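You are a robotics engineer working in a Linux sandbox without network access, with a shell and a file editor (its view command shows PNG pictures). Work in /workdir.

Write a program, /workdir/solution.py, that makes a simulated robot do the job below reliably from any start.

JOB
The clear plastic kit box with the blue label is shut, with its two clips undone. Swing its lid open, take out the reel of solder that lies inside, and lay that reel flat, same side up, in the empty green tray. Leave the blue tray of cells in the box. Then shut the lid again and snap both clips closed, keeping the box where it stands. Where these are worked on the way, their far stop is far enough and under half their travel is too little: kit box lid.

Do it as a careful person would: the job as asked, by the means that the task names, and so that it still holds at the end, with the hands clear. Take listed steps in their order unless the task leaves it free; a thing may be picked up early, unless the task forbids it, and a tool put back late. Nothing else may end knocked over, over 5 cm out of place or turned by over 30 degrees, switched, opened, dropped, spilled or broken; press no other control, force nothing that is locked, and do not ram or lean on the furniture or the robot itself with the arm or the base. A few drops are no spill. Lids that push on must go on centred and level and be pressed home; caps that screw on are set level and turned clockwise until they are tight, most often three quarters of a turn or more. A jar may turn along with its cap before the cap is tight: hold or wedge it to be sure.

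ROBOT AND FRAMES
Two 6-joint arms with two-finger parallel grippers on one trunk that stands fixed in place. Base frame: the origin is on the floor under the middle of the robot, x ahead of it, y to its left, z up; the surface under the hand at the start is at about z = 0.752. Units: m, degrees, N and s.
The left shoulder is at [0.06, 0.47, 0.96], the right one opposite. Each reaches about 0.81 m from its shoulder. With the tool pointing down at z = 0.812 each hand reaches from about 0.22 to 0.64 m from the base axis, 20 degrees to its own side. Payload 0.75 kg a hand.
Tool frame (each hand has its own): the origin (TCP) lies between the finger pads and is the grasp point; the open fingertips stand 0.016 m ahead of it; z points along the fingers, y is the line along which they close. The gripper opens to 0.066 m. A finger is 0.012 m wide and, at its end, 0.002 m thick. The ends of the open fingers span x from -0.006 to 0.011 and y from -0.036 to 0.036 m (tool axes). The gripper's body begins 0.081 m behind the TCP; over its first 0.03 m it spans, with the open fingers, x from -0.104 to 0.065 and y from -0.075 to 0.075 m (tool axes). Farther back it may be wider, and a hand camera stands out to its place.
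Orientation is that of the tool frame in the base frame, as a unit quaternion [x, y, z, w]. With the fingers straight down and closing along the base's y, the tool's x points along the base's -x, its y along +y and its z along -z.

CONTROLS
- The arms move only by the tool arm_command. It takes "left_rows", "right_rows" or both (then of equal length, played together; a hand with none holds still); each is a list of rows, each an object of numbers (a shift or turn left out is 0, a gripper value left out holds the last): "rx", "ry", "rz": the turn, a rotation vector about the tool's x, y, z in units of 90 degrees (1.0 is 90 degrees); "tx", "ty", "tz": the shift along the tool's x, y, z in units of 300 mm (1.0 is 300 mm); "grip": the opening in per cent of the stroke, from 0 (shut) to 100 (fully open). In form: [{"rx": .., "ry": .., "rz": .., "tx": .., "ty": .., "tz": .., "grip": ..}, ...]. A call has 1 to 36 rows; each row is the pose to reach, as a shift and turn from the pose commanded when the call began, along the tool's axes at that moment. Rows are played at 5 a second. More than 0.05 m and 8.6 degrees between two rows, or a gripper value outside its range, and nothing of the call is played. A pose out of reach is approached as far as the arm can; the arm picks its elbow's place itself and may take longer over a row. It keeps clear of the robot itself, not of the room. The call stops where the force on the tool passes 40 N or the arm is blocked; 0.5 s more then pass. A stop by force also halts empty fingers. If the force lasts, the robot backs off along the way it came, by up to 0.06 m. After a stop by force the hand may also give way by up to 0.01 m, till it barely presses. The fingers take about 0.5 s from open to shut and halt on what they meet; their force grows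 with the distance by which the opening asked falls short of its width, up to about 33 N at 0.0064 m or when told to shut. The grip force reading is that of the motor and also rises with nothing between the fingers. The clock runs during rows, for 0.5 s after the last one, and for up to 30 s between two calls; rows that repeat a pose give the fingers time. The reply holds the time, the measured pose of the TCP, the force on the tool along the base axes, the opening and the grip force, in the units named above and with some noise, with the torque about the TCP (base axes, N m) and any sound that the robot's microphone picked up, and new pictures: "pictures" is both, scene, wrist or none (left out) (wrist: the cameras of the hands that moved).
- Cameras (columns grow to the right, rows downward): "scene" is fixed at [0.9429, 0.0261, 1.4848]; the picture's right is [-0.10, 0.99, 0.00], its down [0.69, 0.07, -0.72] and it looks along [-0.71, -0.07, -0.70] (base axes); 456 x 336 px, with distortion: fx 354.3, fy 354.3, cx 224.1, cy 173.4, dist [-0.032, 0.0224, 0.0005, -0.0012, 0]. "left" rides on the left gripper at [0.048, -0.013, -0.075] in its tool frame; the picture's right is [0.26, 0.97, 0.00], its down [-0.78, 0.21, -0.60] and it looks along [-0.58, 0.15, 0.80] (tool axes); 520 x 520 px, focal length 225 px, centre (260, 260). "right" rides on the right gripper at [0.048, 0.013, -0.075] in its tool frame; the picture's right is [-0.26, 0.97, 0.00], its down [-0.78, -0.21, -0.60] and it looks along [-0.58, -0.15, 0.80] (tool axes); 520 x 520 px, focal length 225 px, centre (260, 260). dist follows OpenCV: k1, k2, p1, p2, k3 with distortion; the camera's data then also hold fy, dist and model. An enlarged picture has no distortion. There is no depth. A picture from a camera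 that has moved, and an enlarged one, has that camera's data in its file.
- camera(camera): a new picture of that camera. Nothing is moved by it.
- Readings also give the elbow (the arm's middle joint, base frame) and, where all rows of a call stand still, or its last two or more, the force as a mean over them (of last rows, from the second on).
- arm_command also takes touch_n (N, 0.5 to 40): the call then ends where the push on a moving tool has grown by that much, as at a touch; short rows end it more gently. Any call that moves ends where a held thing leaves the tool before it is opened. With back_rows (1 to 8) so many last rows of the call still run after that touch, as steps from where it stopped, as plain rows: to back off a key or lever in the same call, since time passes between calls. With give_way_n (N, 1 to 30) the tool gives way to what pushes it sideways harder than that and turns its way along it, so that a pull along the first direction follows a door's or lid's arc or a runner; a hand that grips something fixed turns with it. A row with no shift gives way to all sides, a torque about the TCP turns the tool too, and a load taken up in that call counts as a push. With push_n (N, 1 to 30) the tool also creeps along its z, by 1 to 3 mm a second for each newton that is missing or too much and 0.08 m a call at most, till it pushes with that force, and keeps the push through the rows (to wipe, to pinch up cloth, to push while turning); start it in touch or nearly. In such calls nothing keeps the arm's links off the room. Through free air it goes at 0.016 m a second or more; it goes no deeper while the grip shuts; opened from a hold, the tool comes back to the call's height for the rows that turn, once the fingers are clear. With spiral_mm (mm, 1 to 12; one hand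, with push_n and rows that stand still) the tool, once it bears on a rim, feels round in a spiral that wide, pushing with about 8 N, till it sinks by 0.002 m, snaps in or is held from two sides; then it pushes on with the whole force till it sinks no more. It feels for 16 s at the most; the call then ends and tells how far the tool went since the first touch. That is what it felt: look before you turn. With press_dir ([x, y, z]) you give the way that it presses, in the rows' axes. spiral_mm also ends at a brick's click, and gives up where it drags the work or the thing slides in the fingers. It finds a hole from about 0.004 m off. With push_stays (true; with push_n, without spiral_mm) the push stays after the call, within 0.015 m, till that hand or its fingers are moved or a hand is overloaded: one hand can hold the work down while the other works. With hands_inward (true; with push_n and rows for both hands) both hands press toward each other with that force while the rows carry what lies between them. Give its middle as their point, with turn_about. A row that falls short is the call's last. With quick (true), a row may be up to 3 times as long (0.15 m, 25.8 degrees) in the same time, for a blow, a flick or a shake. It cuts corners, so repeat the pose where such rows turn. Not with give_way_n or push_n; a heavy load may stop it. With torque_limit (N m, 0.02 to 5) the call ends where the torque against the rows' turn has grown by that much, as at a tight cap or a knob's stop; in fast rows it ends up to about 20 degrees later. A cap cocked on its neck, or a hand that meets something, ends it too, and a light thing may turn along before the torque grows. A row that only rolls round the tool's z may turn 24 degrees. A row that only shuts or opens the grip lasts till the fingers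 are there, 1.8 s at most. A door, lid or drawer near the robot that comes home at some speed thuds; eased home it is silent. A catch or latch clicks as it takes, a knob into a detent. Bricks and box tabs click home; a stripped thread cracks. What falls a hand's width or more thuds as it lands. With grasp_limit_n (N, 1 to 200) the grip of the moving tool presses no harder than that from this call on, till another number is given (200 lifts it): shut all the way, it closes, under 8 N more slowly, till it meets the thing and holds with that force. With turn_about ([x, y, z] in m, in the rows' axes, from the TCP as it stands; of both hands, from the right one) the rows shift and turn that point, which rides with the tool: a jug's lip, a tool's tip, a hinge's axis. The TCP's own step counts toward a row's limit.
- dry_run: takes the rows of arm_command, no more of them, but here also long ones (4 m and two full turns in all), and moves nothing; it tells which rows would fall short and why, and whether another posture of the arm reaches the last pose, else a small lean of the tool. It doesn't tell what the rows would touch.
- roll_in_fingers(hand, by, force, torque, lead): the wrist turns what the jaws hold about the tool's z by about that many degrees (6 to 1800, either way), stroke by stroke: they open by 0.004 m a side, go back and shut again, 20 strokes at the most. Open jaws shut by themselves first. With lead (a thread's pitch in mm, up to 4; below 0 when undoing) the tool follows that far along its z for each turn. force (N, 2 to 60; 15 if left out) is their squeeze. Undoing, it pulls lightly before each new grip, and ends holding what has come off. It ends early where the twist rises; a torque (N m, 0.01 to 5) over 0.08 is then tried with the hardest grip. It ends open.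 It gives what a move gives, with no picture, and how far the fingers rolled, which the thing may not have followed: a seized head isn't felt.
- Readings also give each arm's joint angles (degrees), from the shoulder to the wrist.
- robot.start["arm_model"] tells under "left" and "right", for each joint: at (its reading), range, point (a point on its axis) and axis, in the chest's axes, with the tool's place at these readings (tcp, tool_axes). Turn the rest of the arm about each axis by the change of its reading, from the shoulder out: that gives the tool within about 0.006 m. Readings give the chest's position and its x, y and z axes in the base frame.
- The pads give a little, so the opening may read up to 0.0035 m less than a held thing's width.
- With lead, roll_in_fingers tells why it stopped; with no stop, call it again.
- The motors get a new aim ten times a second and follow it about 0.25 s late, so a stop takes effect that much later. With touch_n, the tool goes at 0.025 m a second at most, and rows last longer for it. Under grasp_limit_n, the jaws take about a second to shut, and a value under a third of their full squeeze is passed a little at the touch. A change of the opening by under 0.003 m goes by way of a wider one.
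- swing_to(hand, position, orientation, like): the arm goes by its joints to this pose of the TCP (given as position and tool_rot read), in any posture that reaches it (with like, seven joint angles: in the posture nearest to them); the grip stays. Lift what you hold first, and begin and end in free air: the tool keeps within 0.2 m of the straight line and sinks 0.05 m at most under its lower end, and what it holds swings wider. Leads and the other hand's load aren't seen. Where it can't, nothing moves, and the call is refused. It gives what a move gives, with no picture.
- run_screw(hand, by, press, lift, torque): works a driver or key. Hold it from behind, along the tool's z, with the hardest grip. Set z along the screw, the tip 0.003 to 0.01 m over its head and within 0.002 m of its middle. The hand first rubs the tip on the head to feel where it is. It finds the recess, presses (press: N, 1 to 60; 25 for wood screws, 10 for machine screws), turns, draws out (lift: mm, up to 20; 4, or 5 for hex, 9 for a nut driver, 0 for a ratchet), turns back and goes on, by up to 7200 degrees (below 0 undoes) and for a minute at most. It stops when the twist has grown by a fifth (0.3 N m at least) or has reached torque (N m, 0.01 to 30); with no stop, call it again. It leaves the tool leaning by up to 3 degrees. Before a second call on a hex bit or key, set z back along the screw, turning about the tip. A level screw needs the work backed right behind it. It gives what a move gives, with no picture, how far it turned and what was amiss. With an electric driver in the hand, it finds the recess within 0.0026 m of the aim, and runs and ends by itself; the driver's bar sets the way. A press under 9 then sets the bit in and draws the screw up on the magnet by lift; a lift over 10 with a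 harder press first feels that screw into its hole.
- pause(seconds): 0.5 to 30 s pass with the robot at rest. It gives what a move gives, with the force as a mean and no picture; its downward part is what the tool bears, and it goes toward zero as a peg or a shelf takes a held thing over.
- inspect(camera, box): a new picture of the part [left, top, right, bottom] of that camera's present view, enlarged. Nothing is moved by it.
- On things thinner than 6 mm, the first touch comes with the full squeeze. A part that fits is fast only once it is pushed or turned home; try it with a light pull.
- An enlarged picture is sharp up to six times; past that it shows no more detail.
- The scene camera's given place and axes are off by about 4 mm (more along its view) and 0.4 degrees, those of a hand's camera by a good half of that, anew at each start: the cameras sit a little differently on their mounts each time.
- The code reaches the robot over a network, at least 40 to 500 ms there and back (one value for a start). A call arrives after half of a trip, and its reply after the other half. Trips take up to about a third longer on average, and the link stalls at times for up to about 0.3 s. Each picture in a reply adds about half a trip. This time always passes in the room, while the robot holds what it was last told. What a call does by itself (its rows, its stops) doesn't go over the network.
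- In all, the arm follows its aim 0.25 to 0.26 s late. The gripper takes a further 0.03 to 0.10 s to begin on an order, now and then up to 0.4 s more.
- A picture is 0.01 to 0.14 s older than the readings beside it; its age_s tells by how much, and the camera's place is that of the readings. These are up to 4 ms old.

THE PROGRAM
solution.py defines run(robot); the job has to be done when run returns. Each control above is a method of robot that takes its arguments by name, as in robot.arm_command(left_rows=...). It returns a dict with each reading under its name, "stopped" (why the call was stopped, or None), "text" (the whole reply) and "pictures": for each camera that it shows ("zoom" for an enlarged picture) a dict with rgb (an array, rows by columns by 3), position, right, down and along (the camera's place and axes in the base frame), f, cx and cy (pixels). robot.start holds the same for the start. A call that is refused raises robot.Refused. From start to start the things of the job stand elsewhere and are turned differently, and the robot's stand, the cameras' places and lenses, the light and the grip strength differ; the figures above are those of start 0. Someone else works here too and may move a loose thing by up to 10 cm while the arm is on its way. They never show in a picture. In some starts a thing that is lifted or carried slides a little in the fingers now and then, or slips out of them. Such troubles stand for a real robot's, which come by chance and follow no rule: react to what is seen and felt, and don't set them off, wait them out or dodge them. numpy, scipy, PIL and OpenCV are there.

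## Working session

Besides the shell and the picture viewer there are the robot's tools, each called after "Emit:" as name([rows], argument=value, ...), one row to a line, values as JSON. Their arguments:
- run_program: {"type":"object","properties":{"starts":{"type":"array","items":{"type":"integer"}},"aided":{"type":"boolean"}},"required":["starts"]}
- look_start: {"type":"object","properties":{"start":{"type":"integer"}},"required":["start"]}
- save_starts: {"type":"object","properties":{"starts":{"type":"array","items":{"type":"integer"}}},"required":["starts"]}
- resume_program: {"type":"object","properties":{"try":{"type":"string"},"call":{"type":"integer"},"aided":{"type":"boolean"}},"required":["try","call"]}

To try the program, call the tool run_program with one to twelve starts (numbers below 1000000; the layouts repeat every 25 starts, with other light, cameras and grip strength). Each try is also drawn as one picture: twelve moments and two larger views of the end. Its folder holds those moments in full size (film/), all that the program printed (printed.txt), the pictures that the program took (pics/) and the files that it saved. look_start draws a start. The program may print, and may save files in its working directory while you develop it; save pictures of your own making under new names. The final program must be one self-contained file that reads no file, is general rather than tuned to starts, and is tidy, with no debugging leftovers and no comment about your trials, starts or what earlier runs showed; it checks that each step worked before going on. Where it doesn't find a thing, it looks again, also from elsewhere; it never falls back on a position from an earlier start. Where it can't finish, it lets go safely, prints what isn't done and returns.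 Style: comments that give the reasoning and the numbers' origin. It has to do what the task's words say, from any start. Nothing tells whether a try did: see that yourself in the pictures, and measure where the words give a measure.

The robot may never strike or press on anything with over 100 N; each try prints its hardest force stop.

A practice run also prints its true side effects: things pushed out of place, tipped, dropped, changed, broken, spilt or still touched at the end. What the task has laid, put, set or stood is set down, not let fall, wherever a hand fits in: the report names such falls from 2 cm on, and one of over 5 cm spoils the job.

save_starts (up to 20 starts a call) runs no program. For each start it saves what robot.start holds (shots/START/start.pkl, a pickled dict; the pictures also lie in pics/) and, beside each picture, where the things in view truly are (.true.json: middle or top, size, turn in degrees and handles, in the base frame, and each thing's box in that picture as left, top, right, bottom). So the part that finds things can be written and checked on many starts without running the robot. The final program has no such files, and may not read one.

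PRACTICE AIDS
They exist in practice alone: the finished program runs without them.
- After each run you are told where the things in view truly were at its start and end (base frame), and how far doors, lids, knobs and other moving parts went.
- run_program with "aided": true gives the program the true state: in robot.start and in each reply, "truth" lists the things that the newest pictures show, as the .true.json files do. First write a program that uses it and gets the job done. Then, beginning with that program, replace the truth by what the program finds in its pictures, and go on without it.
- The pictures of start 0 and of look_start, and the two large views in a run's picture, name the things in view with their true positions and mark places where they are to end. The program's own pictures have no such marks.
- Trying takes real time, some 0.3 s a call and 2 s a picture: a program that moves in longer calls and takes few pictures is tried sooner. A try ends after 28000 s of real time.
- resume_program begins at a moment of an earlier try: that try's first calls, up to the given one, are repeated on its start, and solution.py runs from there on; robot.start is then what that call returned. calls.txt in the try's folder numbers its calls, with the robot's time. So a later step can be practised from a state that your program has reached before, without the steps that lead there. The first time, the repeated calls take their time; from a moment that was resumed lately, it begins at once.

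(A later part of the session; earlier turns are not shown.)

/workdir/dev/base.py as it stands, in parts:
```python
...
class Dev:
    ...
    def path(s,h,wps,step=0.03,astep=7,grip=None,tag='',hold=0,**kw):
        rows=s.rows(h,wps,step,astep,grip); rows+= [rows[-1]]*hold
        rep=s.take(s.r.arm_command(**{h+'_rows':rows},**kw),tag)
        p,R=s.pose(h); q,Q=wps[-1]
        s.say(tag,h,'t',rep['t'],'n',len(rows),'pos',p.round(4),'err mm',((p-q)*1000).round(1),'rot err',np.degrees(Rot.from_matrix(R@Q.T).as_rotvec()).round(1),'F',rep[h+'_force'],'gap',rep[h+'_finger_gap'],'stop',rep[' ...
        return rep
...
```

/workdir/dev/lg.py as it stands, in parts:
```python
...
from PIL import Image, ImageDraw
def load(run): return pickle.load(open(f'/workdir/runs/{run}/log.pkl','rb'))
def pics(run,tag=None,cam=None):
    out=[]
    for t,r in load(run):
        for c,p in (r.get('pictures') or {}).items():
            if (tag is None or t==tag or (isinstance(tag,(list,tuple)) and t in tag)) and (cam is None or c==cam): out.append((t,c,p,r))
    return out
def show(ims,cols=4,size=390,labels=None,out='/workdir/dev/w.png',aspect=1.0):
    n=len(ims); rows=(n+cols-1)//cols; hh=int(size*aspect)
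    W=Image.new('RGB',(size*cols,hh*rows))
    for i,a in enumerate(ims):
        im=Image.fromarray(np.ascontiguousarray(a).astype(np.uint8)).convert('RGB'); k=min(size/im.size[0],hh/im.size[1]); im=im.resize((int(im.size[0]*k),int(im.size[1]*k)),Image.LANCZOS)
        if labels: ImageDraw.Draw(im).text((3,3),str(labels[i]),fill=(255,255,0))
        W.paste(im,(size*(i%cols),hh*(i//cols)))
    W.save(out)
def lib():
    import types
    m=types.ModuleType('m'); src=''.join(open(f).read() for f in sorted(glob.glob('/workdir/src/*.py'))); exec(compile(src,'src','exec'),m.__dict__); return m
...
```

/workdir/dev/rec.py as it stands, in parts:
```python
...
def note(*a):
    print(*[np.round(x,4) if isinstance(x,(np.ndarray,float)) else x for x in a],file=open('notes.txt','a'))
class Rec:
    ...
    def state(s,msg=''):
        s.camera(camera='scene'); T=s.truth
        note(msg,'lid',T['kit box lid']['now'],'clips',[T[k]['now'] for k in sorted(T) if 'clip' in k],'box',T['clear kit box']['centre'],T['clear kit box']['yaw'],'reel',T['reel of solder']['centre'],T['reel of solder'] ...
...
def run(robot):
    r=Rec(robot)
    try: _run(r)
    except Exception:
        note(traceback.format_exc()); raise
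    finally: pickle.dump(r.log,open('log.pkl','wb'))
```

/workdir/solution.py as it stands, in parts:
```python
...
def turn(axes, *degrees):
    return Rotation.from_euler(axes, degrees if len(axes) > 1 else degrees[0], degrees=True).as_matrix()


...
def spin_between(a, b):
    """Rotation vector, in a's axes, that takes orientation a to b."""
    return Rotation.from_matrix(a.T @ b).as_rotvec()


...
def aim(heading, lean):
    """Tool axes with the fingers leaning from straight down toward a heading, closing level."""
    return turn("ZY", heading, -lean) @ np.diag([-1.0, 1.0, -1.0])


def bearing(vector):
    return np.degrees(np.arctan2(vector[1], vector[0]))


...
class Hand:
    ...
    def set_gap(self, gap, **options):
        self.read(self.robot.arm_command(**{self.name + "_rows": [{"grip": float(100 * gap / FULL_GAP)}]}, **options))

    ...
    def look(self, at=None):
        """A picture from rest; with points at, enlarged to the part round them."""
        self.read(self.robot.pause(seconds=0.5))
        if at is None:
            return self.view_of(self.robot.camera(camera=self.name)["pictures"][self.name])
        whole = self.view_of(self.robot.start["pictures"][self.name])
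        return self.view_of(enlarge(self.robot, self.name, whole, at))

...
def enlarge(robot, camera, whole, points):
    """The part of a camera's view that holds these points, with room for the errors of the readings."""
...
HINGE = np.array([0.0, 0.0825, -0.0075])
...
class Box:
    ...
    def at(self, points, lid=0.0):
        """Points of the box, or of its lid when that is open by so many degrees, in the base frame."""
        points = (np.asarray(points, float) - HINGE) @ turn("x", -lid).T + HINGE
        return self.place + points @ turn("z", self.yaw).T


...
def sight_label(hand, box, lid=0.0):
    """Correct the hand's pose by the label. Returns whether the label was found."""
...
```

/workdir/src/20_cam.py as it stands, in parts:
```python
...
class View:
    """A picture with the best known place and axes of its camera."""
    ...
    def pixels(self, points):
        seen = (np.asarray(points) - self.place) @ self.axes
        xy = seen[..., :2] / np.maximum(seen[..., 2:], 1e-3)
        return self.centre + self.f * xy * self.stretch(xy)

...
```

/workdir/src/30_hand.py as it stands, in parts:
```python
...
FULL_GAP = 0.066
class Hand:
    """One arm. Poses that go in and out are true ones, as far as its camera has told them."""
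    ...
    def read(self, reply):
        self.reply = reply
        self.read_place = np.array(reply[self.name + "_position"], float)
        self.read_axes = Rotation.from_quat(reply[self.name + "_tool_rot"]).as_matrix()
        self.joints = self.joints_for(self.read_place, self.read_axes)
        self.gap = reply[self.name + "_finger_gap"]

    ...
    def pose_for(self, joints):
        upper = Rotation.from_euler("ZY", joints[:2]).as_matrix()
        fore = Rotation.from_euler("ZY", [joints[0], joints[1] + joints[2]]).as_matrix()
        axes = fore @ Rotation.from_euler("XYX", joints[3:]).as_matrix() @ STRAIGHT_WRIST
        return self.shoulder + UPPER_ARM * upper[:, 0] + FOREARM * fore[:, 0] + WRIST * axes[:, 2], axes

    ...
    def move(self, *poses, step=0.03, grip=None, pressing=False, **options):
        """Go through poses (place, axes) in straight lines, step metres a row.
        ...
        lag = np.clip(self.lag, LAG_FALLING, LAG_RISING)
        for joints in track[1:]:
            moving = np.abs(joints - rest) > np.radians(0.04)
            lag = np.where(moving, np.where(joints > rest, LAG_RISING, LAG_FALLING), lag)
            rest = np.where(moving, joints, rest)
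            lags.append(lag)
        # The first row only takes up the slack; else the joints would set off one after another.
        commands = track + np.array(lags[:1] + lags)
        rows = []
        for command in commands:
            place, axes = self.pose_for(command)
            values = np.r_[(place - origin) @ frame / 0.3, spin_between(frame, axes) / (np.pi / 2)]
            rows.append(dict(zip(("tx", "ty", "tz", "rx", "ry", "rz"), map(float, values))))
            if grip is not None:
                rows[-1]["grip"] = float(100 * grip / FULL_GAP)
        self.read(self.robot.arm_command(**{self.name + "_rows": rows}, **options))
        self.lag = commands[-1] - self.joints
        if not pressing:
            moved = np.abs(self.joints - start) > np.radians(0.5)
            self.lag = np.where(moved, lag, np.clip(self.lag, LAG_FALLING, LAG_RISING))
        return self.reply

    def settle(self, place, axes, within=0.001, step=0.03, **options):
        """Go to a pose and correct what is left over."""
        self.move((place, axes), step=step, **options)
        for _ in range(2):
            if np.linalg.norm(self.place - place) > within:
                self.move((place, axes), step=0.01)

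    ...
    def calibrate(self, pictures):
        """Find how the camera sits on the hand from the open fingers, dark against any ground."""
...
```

```bash
cd /workdir; cat > dev/d3.py <<'E'
import sys; sys.path.insert(0,'dev')
from lg import *
m=lib()
ims=[];lab=[]
for i in (0,5,3,8,12,14):
    p=pickle.load(open(f'shots/{i}/start.pkl','rb'))['pictures']['scene']; v=m.View(p)
    im=cv2.resize(np.clip(v.rgb*1.3,0,255).astype(np.uint8),None,fx=2,fy=2,interpolation=cv2.INTER_CUBIC)
    for (x,z),c in (((0.2,0.833),(255,0,0)),((0.17,0.833),(0,255,0)),((0.2,0.77),(255,255,0))):
        P=np.array([[x,y,z] for y in np.linspace(-.6,.6,25)])
        for q in v.pixels(P): cv2.circle(im,tuple(np.round(q*2+.5).astype(int)),2,c,-1)
    ims.append(im); lab.append((i,np.round(v.place,2)))
show(ims,3,640,lab,aspect=336/456)
E
python dev/d3.py
```

```text
(no output)
```

View /workdir/dev/w.png

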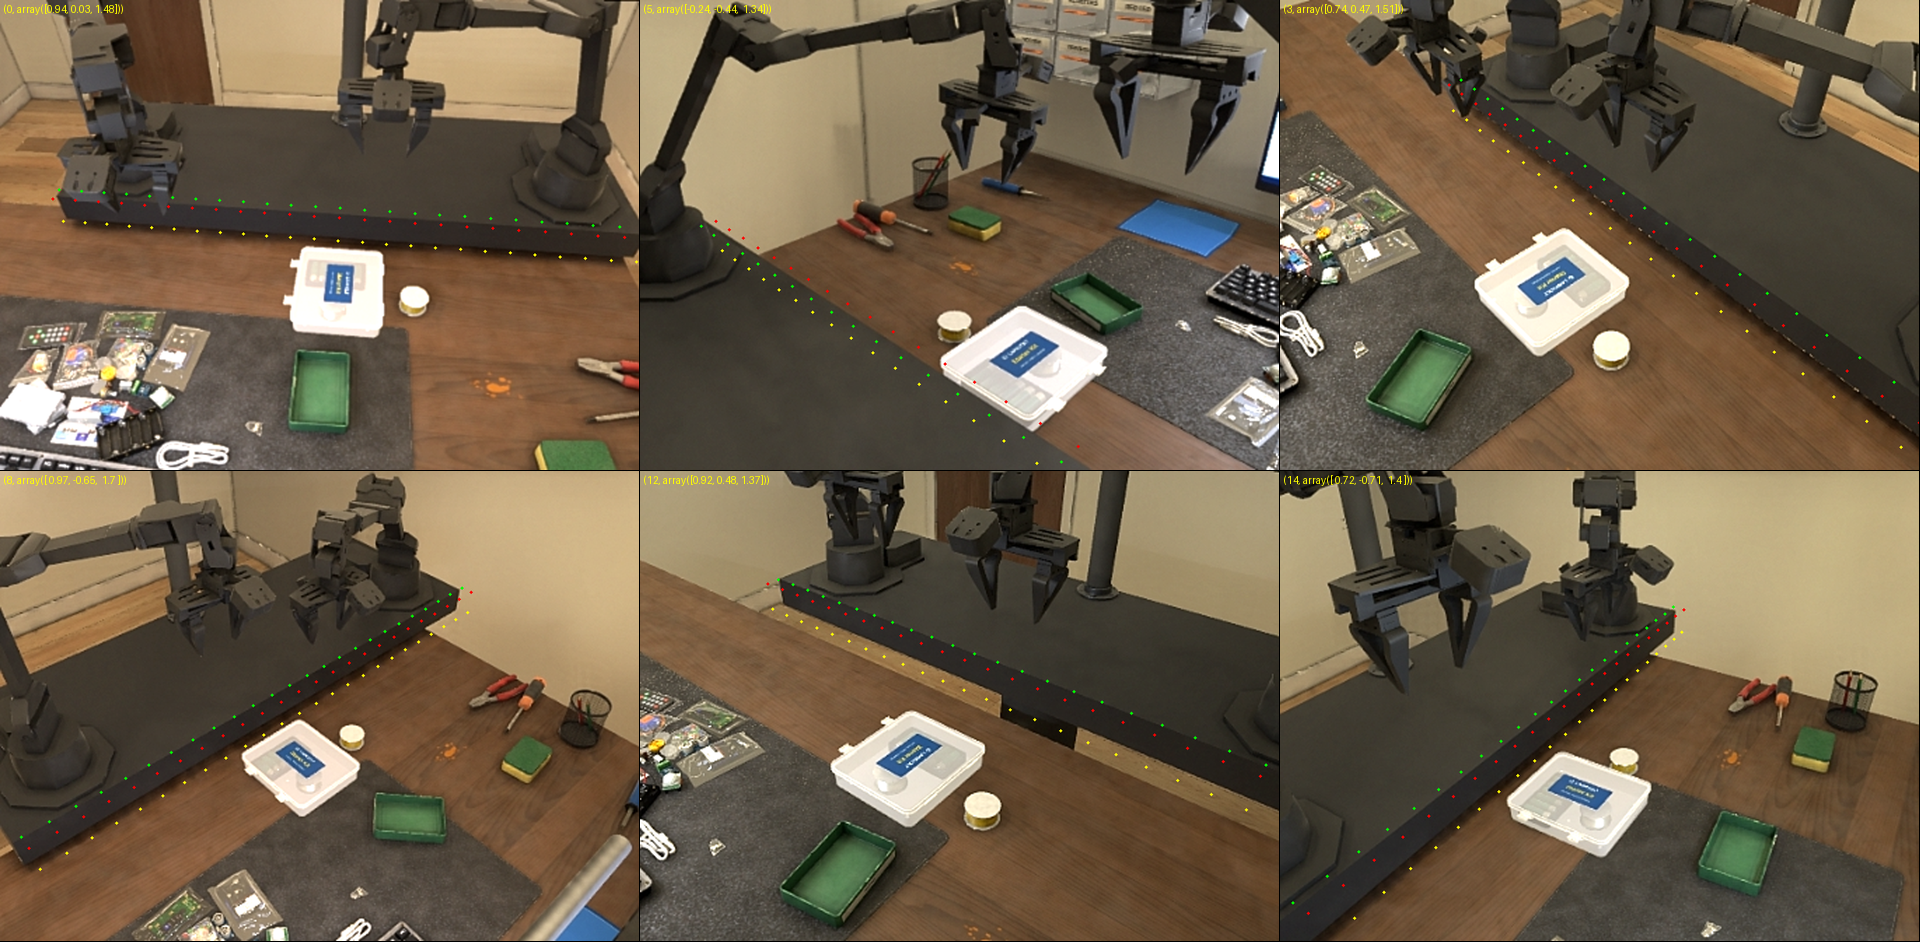

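```bash
cd /workdir; python - <<'E'
import re
s=open('src/30_hand.py').read()
old=s[s.index("        rows = []\n        for command in commands:"):s.index("        self.lag = commands[-1] - self.joints")]
new='''        # A call takes 36 rows, each counted from the pose commanded when the call began.
        for part in np.array_split(commands, int(np.ceil(len(commands) / 36))):
            rows = []
            for command in part:
                place, axes = self.pose_for(command)
                values = np.r_[(place - origin) @ frame / 0.3, spin_between(frame, axes) / (np.pi / 2)]
                rows.append(dict(zip(("tx", "ty", "tz", "rx", "ry", "rz"), map(float, values))))
                if grip is not None:
                    rows[-1]["grip"] = float(100 * grip / FULL_GAP)
            self.read(self.robot.arm_command(**{self.name + "_rows": rows}, **options))
            origin, frame = place, axes
            if self.reply["stopped"]:
                break
'''
s=s.replace(old,new); open('src/30_hand.py','w').write(s)
E
cat > dev/e7.py <<'E'
def sideways(lean): return turn('x',lean)@np.diag([-1.,1,-1])
def run(robot):
    piv=np.array(robot.truth['kit box lid']['pivot']); box=Box(piv+[-0.0003,-0.0825,0],0.0)
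    L,R=Hand(robot,'left'),Hand(robot,'right')
    def tip(H,P,lean):
        A=sideways(-H.side*lean); return (box.at(P)-A@np.array([0.004,H.side*0.033,0.015]),A)
    def arc(H,x,r,a,lean): return tip(H,HINGE+[x,-r*np.cos(np.radians(a)),r*np.sin(np.radians(a))],lean)
    def sight(H,lid=0.): note('sight',H.name,sight_label(H,box,lid),H.shift*1000,np.degrees(spin_between(np.eye(3),H.twist)))
    L.move(tip(L,[0,0.20,0.2],40),tip(L,[0,0.15,0.08],65))
    R.move(tip(R,[-0.047,-0.16,0.15],50),tip(R,[-0.047,-0.125,0.05],65))
    for H in (L,R):
        pic=robot.camera(camera=H.name)['pictures'][H.name]
        note('cal',H.calibrate([pic,robot.start['pictures'][H.name]]),H.mount[0]-H.stated_mount[0]); sight(H)
    R.settle(*tip(R,[-0.047,-0.11,-0.0],65)); sight(R)
    R.settle(*tip(R,[-0.047,-0.108,-0.019],65)); sight(R)
    R.settle(*tip(R,[-0.047,-0.108,-0.019],65))
    R.move(tip(R,[-0.047,-0.087,-0.019],65),step=0.006,pictures='wrist'); sight(R); robot.state('in')
    L.move(arc(L,0,0.148,120,80),arc(L,0,0.148,103,85))
    R.move(arc(R,-0.047,0.17,5,70),step=0.006,pictures='wrist'); robot.state(5)
    R.move(arc(R,-0.047,0.16,9,76),arc(R,-0.047,0.148,13,80),step=0.006,pictures='wrist'); robot.state(13)
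    R.move(*[arc(R,-0.047,0.148,a,85) for a in(25,35,45,55,65,75)],step=0.015,pictures='wrist'); robot.state(75)
    robot.camera(camera='left')
    for a in(84,88,92,96):
        R.move(arc(R,-0.047,0.148,a,85),step=0.005); robot.pause(seconds=1); robot.state(a)
    robot.camera(camera='left')
    R.move(arc(R,-0.047,0.16,70,85)); robot.state('R back')
    L.move(*[arc(L,0,0.148,a,l) for a,l in((110,85),(120,85),(130,85))],step=0.012,pictures='wrist'); robot.state(130)
    L.move(*[arc(L,0,0.148,a,l) for a,l in((140,85),(150,85),(160,80),(170,75))],step=0.012,pictures='wrist'); robot.state(170)
    L.move(*[arc(L,0,0.148,a,l) for a,l in((178,70),(184,65))],step=0.006,pictures='wrist'); robot.state(184)
    L.move(arc(L,0,0.152,189,65),step=0.006,pictures='wrist'); robot.state(189)
    L.move(arc(L,0,0.19,187,65),step=0.006,pictures='wrist'); robot.state('L out')
    robot.camera(camera='right')
    L.move(arc(L,0,0.15,189,65),step=0.006,pictures='wrist'); robot.state('L in')
    R.move(arc(R,-0.047,0.148,74,85))
    L.move(*[arc(L,0,0.148,a,l) for a,l in((184,65),(178,70),(170,75),(160,80),(150,85),(140,85),(130,85),(120,85),(110,85),(100,85))],step=0.015); robot.state(100)
    for a in(92,88,84,80):
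        L.move(arc(L,0,0.148,a,85),step=0.005); robot.pause(seconds=1); robot.state(a)
    L.move(arc(L,0,0.17,110,80))
    R.move(*[arc(R,-0.047,0.148,a,85) for a in(65,55,45,35,25)],arc(R,-0.047,0.148,13,80),step=0.015,pictures='wrist'); robot.state(13)
    R.move(arc(R,-0.047,0.16,9,76),arc(R,-0.047,0.17,5,70),step=0.006,pictures='wrist'); robot.state(5)
    R.move(tip(R,[-0.047,-0.088,-0.019],65),tip(R,[-0.047,-0.11,-0.019],65),step=0.006,pictures='wrist'); robot.state('shut'); sight(R)
E
cat src/[1-4]*.py dev/e7.py dev/rec.py > solution.py
```

```text
(no output)
```

Emit:
run_program(starts=[0], aided=true)

```text
start 0: the program ran to its end; ended at 92 s after 81 calls; force stops 0; side effects: none; picture: runs/009_start0/film.png
truly, at the start (base frame, m): kit box lid middle [0.324, 0.008, 0.791], turned to -0.0 degrees (shut 0.0, open 186.0); reel of solder middle [0.36, 0.0, 0.766], turned -90.0 degrees; parts tray top [0.532, -0.007, 0.754], turned -178.0 degrees; right kit box clip middle [0.372, -0.083, 0.787], turned to 80.0 degrees (shut 0.0, open 80.0); sealed controller board pack middle [0.486, -0.259, 0.76], turned 0.0 degrees; ultrasonic sensor middle [0.496, -0.309, 0.759], turned -103.0 degrees; sealed character display pack middle [0.429, -0.364, 0.761], turned 0.0 degrees; sealed diode pack middle [0.503, -0.349, 0.758], turned 0.0 degrees; fresh alkaline cell middle [0.275, 0.042, 0.761], turned 0.0 degrees; fresh alkaline cell middle [0.275, 0.025, 0.761], turned 0.0 degrees; fresh alkaline cell middle [0.275, 0.008, 0.761], turned 0.0 degrees; motion sensor middle [0.569, -0.257, 0.764], turned -34.0 degrees; single-digit display middle [0.557, -0.323, 0.758], turned -2.0 degrees; clear kit box middle [0.325, 0.009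, 0.769], turned 0.0 degrees; motor driver board middle [0.556, -0.296, 0.758], turned -6.0 degrees; propeller middle [0.538, -0.357, 0.757], turned 0.0 degrees
truly, at the end (base frame, m): kit box lid middle [0.319, 0.001, 0.791], turned to -0.0 degrees (shut 0.0, open 186.0); reel of solder middle [0.355, -0.004, 0.766], turned -85.0 degrees; parts tray top [0.532, -0.007, 0.754], turned -178.0 degrees; right kit box clip middle [0.373, -0.086, 0.787], turned to 79.9 degrees (shut 0.0, open 80.0); left kit box clip middle [0.28, -0.094, 0.786], turned to 80.0 degrees (shut 0.0, open 80.0); fresh alkaline cell middle [0.274, -0.053, 0.761], turned 5.0 degrees; fresh alkaline cell middle [0.272, -0.036, 0.761], turned 4.0 degrees; fresh alkaline cell middle [0.271, -0.019, 0.761], turned 4.0 degrees; tray of fresh cells middle [0.27, -0.011, 0.76], turned 4.0 degrees; fresh alkaline cell middle [0.27, -0.002, 0.761], turned 4.0 degrees; clear kit box middle [0.319, 0.001, 0.769], turned 5.0 degrees; fresh alkaline cell middle [0.268, 0.015, 0.761], turned 4.0 degrees; fresh alkaline cell middle [0.267, 0.032, 0.761], turned 4.0 degrees; yellow wire reel middle [0.33, 0.15, 0.763], turned -90.0 degrees; sealed controller board pack middle [0.486, -0.259, 0.76], turned 0.0 degrees; parts tray middle [0.532, -0.007, 0.764], turned -178.0 degrees
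truly, parts that move: kit box lid turns from 0 (shut) to 186 (open) degrees: -0 at the start, -0 to 92.9 on the way, -0 at the end; right kit box clip turns from 0 (shut) to 80 (open) degrees: 80 at the start, 79.9 to 80 on the way, 79.9 at the end; left kit box clip turns from 0 (shut) to 80 (open) degrees: 80 at the start, 80 to 80 on the way, 80 at the end
```

```bash
cd /workdir; grep -v '^  #' $(ls -d runs/* | tail -1)/notes.txt | cut -c1-150;  grep -E "^  #.*(\[\(|stop)" $(ls -d runs/* | tail -1)/notes.txt | cut -c1-250
```

```text
cal 0.85 [0.0022 0.0022 0.0005]
sight left True [-7.0693 -8.4417 -9.5148] [-2.0332  1.7426  2.7919]
cal 0.925 [-0.0013  0.0043  0.0013]
sight right True [ 3.2376  5.7001 -0.0929] [-0.6098  1.2417 -2.0433]
sight right True [3.3276 5.7031 1.211 ] [-0.706   1.186  -2.0984]
sight right True [2.9368 5.6403 2.0379] [-0.6795  1.1062 -2.0247]
sight right True [2.979  5.2318 1.7081] [-0.758   1.1871 -2.0583]
in lid -0.0 clips [80.0, 80.0] box [0.325, 0.009, 0.769] 0.0 reel [0.36, 0.0, 0.766] 1
5 lid 6.7 clips [80.0, 80.0] box [0.325, 0.009, 0.769] 0.0 reel [0.36, 0.0, 0.766] 1
13 lid 12.8 clips [80.0, 80.0] box [0.325, 0.009, 0.769] 0.0 reel [0.36, 0.0, 0.766] 1
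75 lid 71.5 clips [80.0, 80.0] box [0.325, 0.009, 0.769] 0.0 reel [0.36, 0.0, 0.766] 1
84 lid 80.8 clips [80.0, 80.0] box [0.325, 0.009, 0.769] 0.0 reel [0.36, 0.0, 0.766] 1
88 lid 85.1 clips [80.0, 80.0] box [0.325, 0.009, 0.769] 0.0 reel [0.36, 0.0, 0.766] 1
92 lid 88.9 clips [80.0, 80.0] box [0.325, 0.009, 0.769] 0.0 reel [0.36, 0.0, 0.766] 1
96 lid 92.9 clips [80.0, 80.0] box [0.325, 0.009, 0.769] 0.0 reel [0.36, 0.0, 0.766] 1
R back lid 92.9 clips [80.0, 80.0] box [0.325, 0.009, 0.769] 0.0 reel [0.36, 0.0, 0.766] 1
130 lid 92.9 clips [80.0, 80.0] box [0.325, 0.009, 0.769] 0.0 reel [0.36, 0.0, 0.766] 1
170 lid 92.9 clips [80.0, 80.0] box [0.325, 0.009, 0.769] 0.0 reel [0.36, 0.0, 0.766] 1
184 lid 92.9 clips [80.0, 80.0] box [0.325, 0.009, 0.769] 0.0 reel [0.36, 0.0, 0.766] 1
189 lid 92.9 clips [80.0, 80.0] box [0.325, 0.009, 0.769] 0.0 reel [0.36, 0.0, 0.766] 1
L out lid 92.9 clips [80.0, 80.0] box [0.325, 0.009, 0.769] 0.0 reel [0.36, 0.0, 0.766] 1
L in lid 92.9 clips [80.0, 80.0] box [0.325, 0.009, 0.769] 0.0 reel [0.36, 0.0, 0.766] 1
100 lid 92.9 clips [80.0, 80.0] box [0.325, 0.009, 0.769] 0.0 reel [0.36, 0.0, 0.766] 1
92 lid 89.4 clips [80.0, 80.0] box [0.325, 0.009, 0.769] 0.0 reel [0.36, 0.0, 0.766] 1
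88 lid 85.3 clips [80.0, 80.0] box [0.325, 0.009, 0.769] 0.0 reel [0.36, 0.0, 0.766] 1
84 lid 81.8 clips [80.0, 80.0] box [0.325, 0.009, 0.769] 0.0 reel [0.36, 0.0, 0.766] 1
80 lid 71.4 clips [80.0, 80.0] box [0.325, 0.009, 0.769] 0.0 reel [0.36, 0.0, 0.766] 1
13 lid 12.8 clips [80.0, 80.0] box [0.325, 0.009, 0.769] 0.0 reel [0.36, 0.0, 0.766] 1
5 lid 7.6 clips [80.0, 79.9] box [0.321, 0.003, 0.769] 4.0 reel [0.356, -0.003, 0.766] 1
shut lid -0.0 clips [80.0, 79.9] box [0.319, 0.001, 0.769] 5.0 reel [0.355, -0.004, 0.766] 1
sight right True [ 0.2726 16.1378  1.9201] [-0.7701 -3.1129 -0.137 ]
  #78 move r t 90.2 n 10 [0.2787, -0.1055, 0.809] F [6.8, 8.2, -11.2] gap 0.0661 q [134 126  55 -76]  [('heard', 'thud')]
```

```bash
cd /workdir; python - <<'E'
import sys; sys.path.insert(0,'dev')
from lg import *
P=[(r['_call'][0],c,p) for t,c,p,r in pics('009_start0') if '_call' in r and c in('left','right')]
print([(n,c) for n,c,p in P])
sel=[x for x in P if x[1]=='right'][1:]
show([p['rgb'][60:400,120:460] for n,c,p in sel],4,400,[(n,c) for n,c,p in sel])
E
grep -E "^  #(7[0-9])" runs/009_start0/notes.txt | cut -c1-170
```

```text
[(3, 'left'), (6, 'right'), (18, 'right'), (23, 'right'), (25, 'right'), (27, 'right'), (29, 'left'), (42, 'left'), (45, 'left'), (47, 'left'), (49, 'left'), (51, 'left'), (53, 'left'), (55, 'right'), (56, 'left'), (74, 'right'), (76, 'right'), (78, 'right')]
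  #70 move l t 78.7 n 4 [0.3363, 0.085, 0.9734] F [-10.1, 8.9, 5.1] gap 0.066 q [126 119  67 -56]  
  #73 move l t 81.9 n 4 [0.335, 0.1657, 0.9928] F [12.1, -7.0, -6.1] gap 0.066 q [133 103  70 -49]  
  #74 move r t 85.1 n 13 [0.2773, -0.0656, 0.8511] F [1.4, 2.3, 3.9] gap 0.0661 q [130 131  69 -76]  
  #76 move r t 87.4 n 7 [0.2796, -0.0864, 0.8356] F [6.1, 6.4, -12.4] gap 0.0661 q [133 127  58 -73]  
  #78 move r t 90.2 n 10 [0.2787, -0.1055, 0.809] F [6.8, 8.2, -11.2] gap 0.0661 q [134 126  55 -76]  [('heard', 'thud')]
```

View /workdir/dev/w.png

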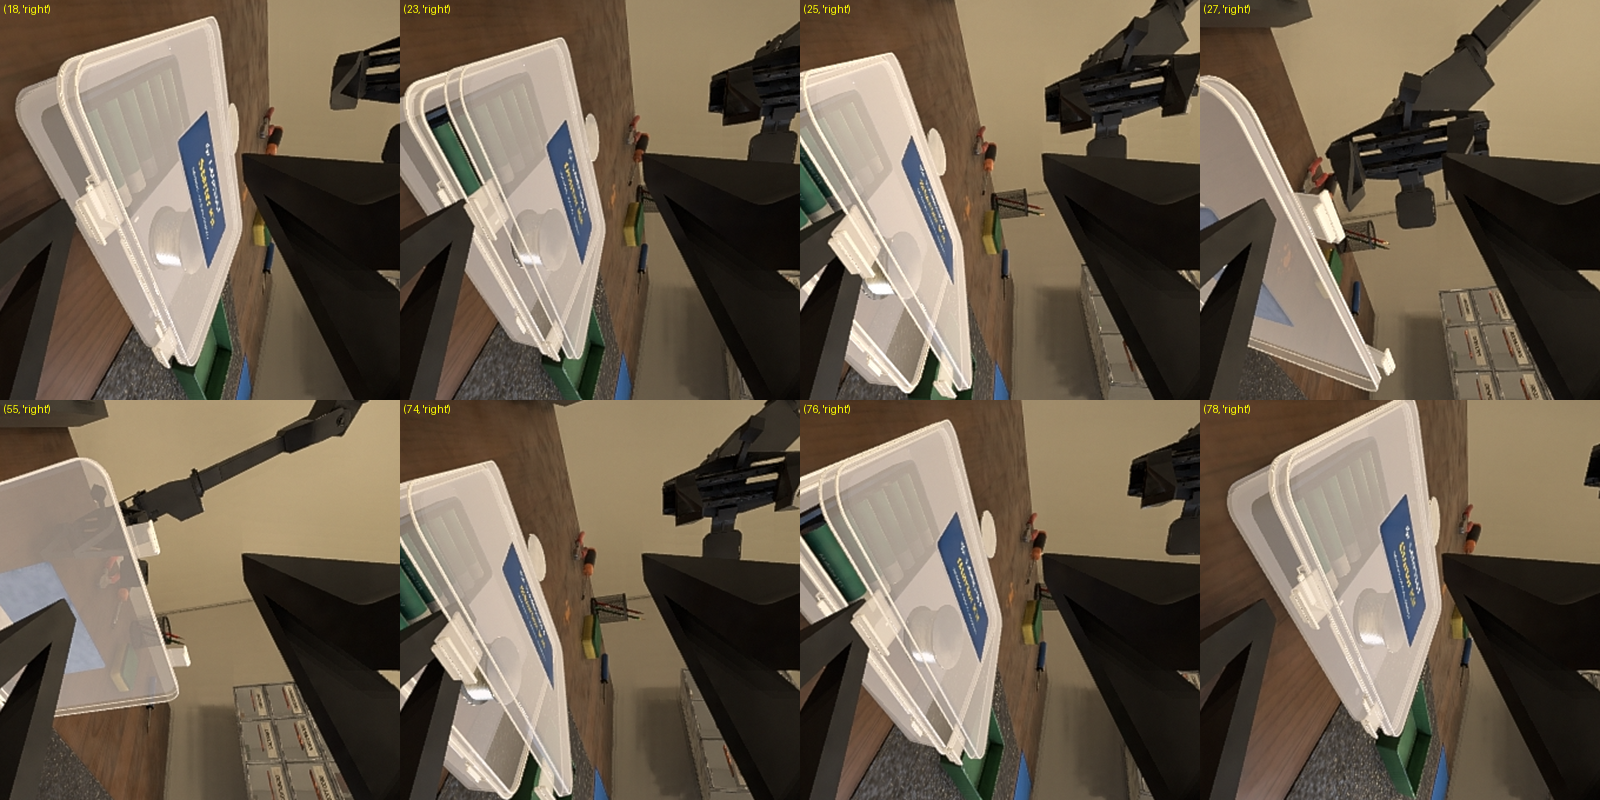

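```bash
cd /workdir; cat > dev/hdr.py <<'E'
def sideways(lean): return turn('x',lean)@np.diag([-1.,1,-1])
def tip(H,P,lean):
    A=turn('z',box.yaw)@sideways(-H.side*lean); return (box.at(P)-A@np.array([0.004,H.side*0.033,0.015]),A)
def arc(H,x,r,a,lean): return tip(H,HINGE+[x,-r*np.cos(np.radians(a)),r*np.sin(np.radians(a))],lean)
def sight(H,lid=0.): note('sight',H.name,sight_label(H,box,lid),np.round(H.shift*1000,1),np.degrees(spin_between(np.eye(3),H.twist)).round(1))
def setup(robot):
    global box
    piv=np.array(robot.truth['kit box lid']['pivot']); box=Box(piv+[-0.0003,-0.0825,0],0.0)
    L,R=Hand(robot,'left'),Hand(robot,'right')
    L.move(tip(L,[0,0.20,0.2],40),tip(L,[0,0.15,0.08],65))
    R.move(tip(R,[-0.047,-0.16,0.15],50),tip(R,[-0.047,-0.125,0.05],65))
    for H in (L,R):
        pic=robot.camera(camera=H.name)['pictures'][H.name]
        H.calibrate([pic,robot.start['pictures'][H.name]]); sight(H)
    return L,R
E
cat > dev/e8.py <<'E'
def run(robot):
    L,R=setup(robot)
    R.settle(*tip(R,[-0.047,-0.108,-0.019],65)); sight(R)
    R.settle(*tip(R,[-0.047,-0.108,-0.019],65))
    R.move(tip(R,[-0.047,-0.087,-0.019],65),step=0.006)
    L.move(arc(L,0,0.155,130,80),arc(L,0,0.155,118,85))
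    R.move(arc(R,-0.047,0.17,4,68),step=0.006); robot.state(4)
    for r in(.166,.162,.17,.158,.17,.154,.17):
        R.move(arc(R,-0.047,r,4,68),step=0.004); robot.state(r)
    R.move(*[arc(R,-0.047,0.168,a,l) for a,l in((13,80),(25,85),(35,85),(45,85))],step=0.015,pictures='wrist'); robot.state(45)
    R.move(*[arc(R,-0.047,0.168,a,85) for a in(55,65,75,85,94)],step=0.015,pictures='wrist'); robot.state(94)
    for a in(97,100,103,106,109):
        R.move(arc(R,-0.047,0.168,a,85),step=0.005); robot.pause(seconds=1); robot.state(a)
    robot.camera(camera='left')
    R.move(arc(R,-0.047,0.168,70,85)); robot.state('R back')
    L.move(*[arc(L,0,0.152,a,l) for a,l in((120,85),(130,85))],step=0.012,pictures='wrist'); robot.state(130)
    L.move(*[arc(L,0,0.152,a,l) for a,l in((140,85),(150,85),(160,80),(170,75))],step=0.012,pictures='wrist'); robot.state(170)
    L.move(*[arc(L,0,0.152,a,l) for a,l in((178,70),(184,65))],step=0.006,pictures='wrist'); robot.state(184)
    L.move(arc(L,0,0.152,189,65),step=0.006,pictures='wrist'); robot.state(189)
    L.move(arc(L,0,0.19,187,65),step=0.006,pictures='wrist'); robot.state('L out')
    L.move(arc(L,0,0.152,189,65),step=0.006,pictures='wrist'); robot.state('L in')
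    L.move(*[arc(L,0,0.152,a,l) for a,l in((184,65),(178,70),(170,75),(160,80),(150,85),(140,85),(130,85),(120,85),(110,85),(100,85),(88,85))],step=0.015); robot.state(88)
    for a in(84,82,80,78,76):
        L.move(arc(L,0,0.152,a,85),step=0.005); robot.pause(seconds=1); robot.state(a)
    L.move(arc(L,0,0.17,110,80))
    R.move(*[arc(R,-0.047,0.168,a,85) for a in(65,55,45,35,25)],arc(R,-0.047,0.168,13,80),step=0.015,pictures='wrist'); robot.state(13)
    R.move(arc(R,-0.047,0.168,9,76),arc(R,-0.047,0.17,4,68),step=0.006,pictures='wrist'); robot.state(4)
    R.move(tip(R,[-0.047,-0.089,-0.019],65),tip(R,[-0.047,-0.11,-0.019],65),step=0.004,pictures='wrist'); robot.state('shut'); sight(R)
    R.move(tip(R,[-0.047,-0.11,0.01],50),tip(R,[-0.047,-0.093,0.01],50),step=0.01); sight(R)
    for P in([-0.093,0.006],[-0.093,-0.003],[-0.093,-0.008],[-0.092,-0.012],[-0.090,-0.013],[-0.088,-0.013],[-0.086,-0.013],[-0.084,-0.013],[-0.082,-0.013]):
        R.move(tip(R,[-0.047]+P,50),step=0.003,pictures='wrist'); robot.state(P)
E
cat src/[1-4]*.py dev/hdr.py dev/e8.py dev/rec.py > solution.py
cat > dev/nt.sh <<'E'
d=${1:-$(ls -d /workdir/runs/* | tail -1)}
grep -v '^  #' $d/notes.txt | cut -c1-${2:-130};  grep -E "^  #.*(\[\(|stop|block|force)" $d/notes.txt | cut -c1-250
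E
```

```text
(no output)
```

Emit:
run_program(starts=[0], aided=true)

```text
start 0: the program ran to its end; ended at 120 s after 115 calls; force stops 0; side effects: kit box clip left is still touched; picture: runs/010_start0/film.png
truly, at the start (base frame, m): kit box lid middle [0.324, 0.008, 0.791], turned to -0.0 degrees (shut 0.0, open 186.0); reel of solder middle [0.36, 0.0, 0.766], turned -90.0 degrees; parts tray top [0.532, -0.007, 0.754], turned -178.0 degrees; right kit box clip middle [0.372, -0.083, 0.787], turned to 80.0 degrees (shut 0.0, open 80.0); sealed controller board pack middle [0.486, -0.259, 0.76], turned 0.0 degrees; ultrasonic sensor middle [0.496, -0.309, 0.759], turned -103.0 degrees; sealed character display pack middle [0.429, -0.364, 0.761], turned 0.0 degrees; sealed diode pack middle [0.503, -0.349, 0.758], turned 0.0 degrees; fresh alkaline cell middle [0.275, 0.042, 0.761], turned 0.0 degrees; fresh alkaline cell middle [0.275, 0.025, 0.761], turned 0.0 degrees; fresh alkaline cell middle [0.275, 0.008, 0.761], turned 0.0 degrees; motion sensor middle [0.569, -0.257, 0.764], turned -34.0 degrees; single-digit display middle [0.557, -0.323, 0.758], turned -2.0 degrees; clear kit box middle [0.325, 0.009, 0.769], turned 0.0 degrees; motor driver board middle [0.556, -0.296, 0.758], turned -6.0 degrees; propeller middle [0.538, -0.357, 0.757], turned 0.0 degrees
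truly, at the end (base frame, m): kit box lid middle [0.321, 0.004, 0.794], turned to 2.2 degrees (shut 0.0, open 186.0); reel of solder middle [0.356, -0.003, 0.766], turned -88.0 degrees; parts tray top [0.532, -0.007, 0.754], turned -178.0 degrees; right kit box clip middle [0.371, -0.086, 0.794], turned to 79.9 degrees (shut 0.0, open 80.0); left kit box clip middle [0.277, -0.082, 0.786], turned to 0.0 degrees (shut 0.0, open 80.0); fresh alkaline cell middle [0.273, -0.049, 0.761], turned 2.0 degrees; fresh alkaline cell middle [0.272, -0.032, 0.761], turned 2.0 degrees; fresh alkaline cell middle [0.272, -0.015, 0.761], turned 2.0 degrees; tray of fresh cells middle [0.271, -0.007, 0.76], turned 2.0 degrees; fresh alkaline cell middle [0.271, 0.003, 0.761], turned 2.0 degrees; clear kit box middle [0.321, 0.004, 0.769], turned 2.0 degrees; fresh alkaline cell middle [0.271, 0.019, 0.761], turned 2.0 degrees; fresh alkaline cell middle [0.27, 0.036, 0.761], turned 2.0 degrees; yellow wire reel middle [0.33, 0.15, 0.763], turned -90.0 degrees; parts tray middle [0.532, -0.007, 0.764], turned -178.0 degrees; sealed controller board pack middle [0.486, -0.259, 0.76], turned 0.0 degrees
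truly, parts that move: kit box lid turns from 0 (shut) to 186 (open) degrees: -0 at the start, -0 to 181.5 on the way, 2.2 at the end; right kit box clip turns from 0 (shut) to 80 (open) degrees: 80 at the start, 79.9 to 80 on the way, 79.9 at the end; left kit box clip turns from 0 (shut) to 80 (open) degrees: 80 at the start, -0 to 80 on the way, 0 at the end
```

```bash
cd /workdir; sh dev/nt.sh | sed 's/ reel.*//'
```

```text
sight left True [-7.4 -8.6 -9.6] [-2.   1.7  2.8]
sight right True [ 3.2  5.6 -0. ] [-0.5  1.3 -2.1]
sight right True [3.1 5.9 1.9] [-0.8  1.  -2. ]
4 lid 5.8 clips [80.0, 80.0] box [0.325, 0.009, 0.769] 0.0
0.166 lid 5.9 clips [80.0, 80.0] box [0.325, 0.009, 0.769] 0.0
0.162 lid 5.6 clips [80.0, 80.0] box [0.325, 0.009, 0.769] 0.0
0.17 lid 5.3 clips [80.0, 80.0] box [0.323, 0.006, 0.769] 1.0
0.158 lid 6.3 clips [79.3, 80.0] box [0.323, 0.006, 0.769] 1.0
0.17 lid 6.4 clips [80.0, 80.0] box [0.322, 0.004, 0.769] 2.0
0.154 lid 6.8 clips [80.0, 80.0] box [0.322, 0.004, 0.769] 2.0
0.17 lid 6.6 clips [80.0, 80.0] box [0.322, 0.004, 0.769] 2.0
45 lid 45.0 clips [80.0, 80.0] box [0.321, 0.004, 0.769] 2.0
94 lid 94.5 clips [80.0, 80.0] box [0.321, 0.004, 0.769] 2.0
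97 lid 116.2 clips [80.0, 80.0] box [0.321, 0.004, 0.769] 2.0
100 lid 116.2 clips [80.0, 80.0] box [0.321, 0.004, 0.769] 2.0
103 lid 116.2 clips [80.0, 80.0] box [0.321, 0.004, 0.769] 2.0
106 lid 116.2 clips [80.0, 80.0] box [0.321, 0.004, 0.769] 2.0
109 lid 116.2 clips [80.0, 80.0] box [0.321, 0.004, 0.769] 2.0
R back lid 116.2 clips [80.0, 80.0] box [0.321, 0.004, 0.769] 2.0
130 lid 128.3 clips [80.0, 80.0] box [0.321, 0.004, 0.769] 2.0
170 lid 167.4 clips [80.0, 80.0] box [0.321, 0.004, 0.769] 2.0
184 lid 179.5 clips [80.0, 80.0] box [0.321, 0.003, 0.769] 2.0
189 lid 181.5 clips [80.0, 80.0] box [0.321, 0.003, 0.769] 2.0
L out lid 181.5 clips [80.0, 80.0] box [0.321, 0.003, 0.769] 2.0
L in lid 181.5 clips [80.0, 80.0] box [0.321, 0.003, 0.769] 2.0
88 lid 88.1 clips [80.0, 80.0] box [0.321, 0.003, 0.769] 2.0
84 lid 83.5 clips [80.0, 80.0] box [0.321, 0.003, 0.769] 2.0
82 lid 81.7 clips [80.0, 80.0] box [0.321, 0.003, 0.769] 2.0
80 lid 79.7 clips [80.0, 80.0] box [0.321, 0.003, 0.769] 2.0
78 lid 77.4 clips [80.0, 80.0] box [0.321, 0.003, 0.769] 2.0
76 lid 70.7 clips [80.0, 80.0] box [0.321, 0.003, 0.769] 2.0
13 lid 13.9 clips [80.0, 80.0] box [0.321, 0.003, 0.769] 2.0
4 lid 7.0 clips [80.0, 80.0] box [0.321, 0.003, 0.769] 2.0
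shut lid -0.0 clips [80.0, 80.0] box [0.321, 0.003, 0.769] 2.0
sight right True [ 2.3 13.   2. ] [-0.8 -1.  -1.1]
sight right True [ 2.2 12.  -0.7] [-0.5 -0.4 -0.8]
[-0.093, 0.006] lid -0.0 clips [80.0, 80.0] box [0.321, 0.003, 0.769] 2.0
[-0.093, -0.003] lid -0.0 clips [80.0, 80.0] box [0.321, 0.003, 0.769] 2.0
[-0.093, -0.008] lid -0.0 clips [60.0, 80.0] box [0.321, 0.003, 0.769] 2.0
[-0.092, -0.012] lid 1.1 clips [43.7, 80.0] box [0.321, 0.003, 0.769] 2.0
[-0.09, -0.013] lid 0.8 clips [38.3, 79.9] box [0.321, 0.003, 0.769] 2.0
[-0.088, -0.013] lid 2.7 clips [21.4, 79.9] box [0.321, 0.003, 0.769] 2.0
[-0.086, -0.013] lid 2.1 clips [13.2, 79.9] box [0.321, 0.004, 0.769] 2.0
[-0.084, -0.013] lid 2.3 clips [-0.0, 79.9] box [0.321, 0.004, 0.769] 2.0
[-0.082, -0.013] lid 2.2 clips [0.0, 79.9] box [0.321, 0.004, 0.769] 2.0
  #112 move r t 118.9 n 2 [0.2796, -0.0777, 0.8153] F [-9.0, -7.9, 5.5] gap 0.0662 q [126 108  34 -52]  [('heard', 'click')]
```

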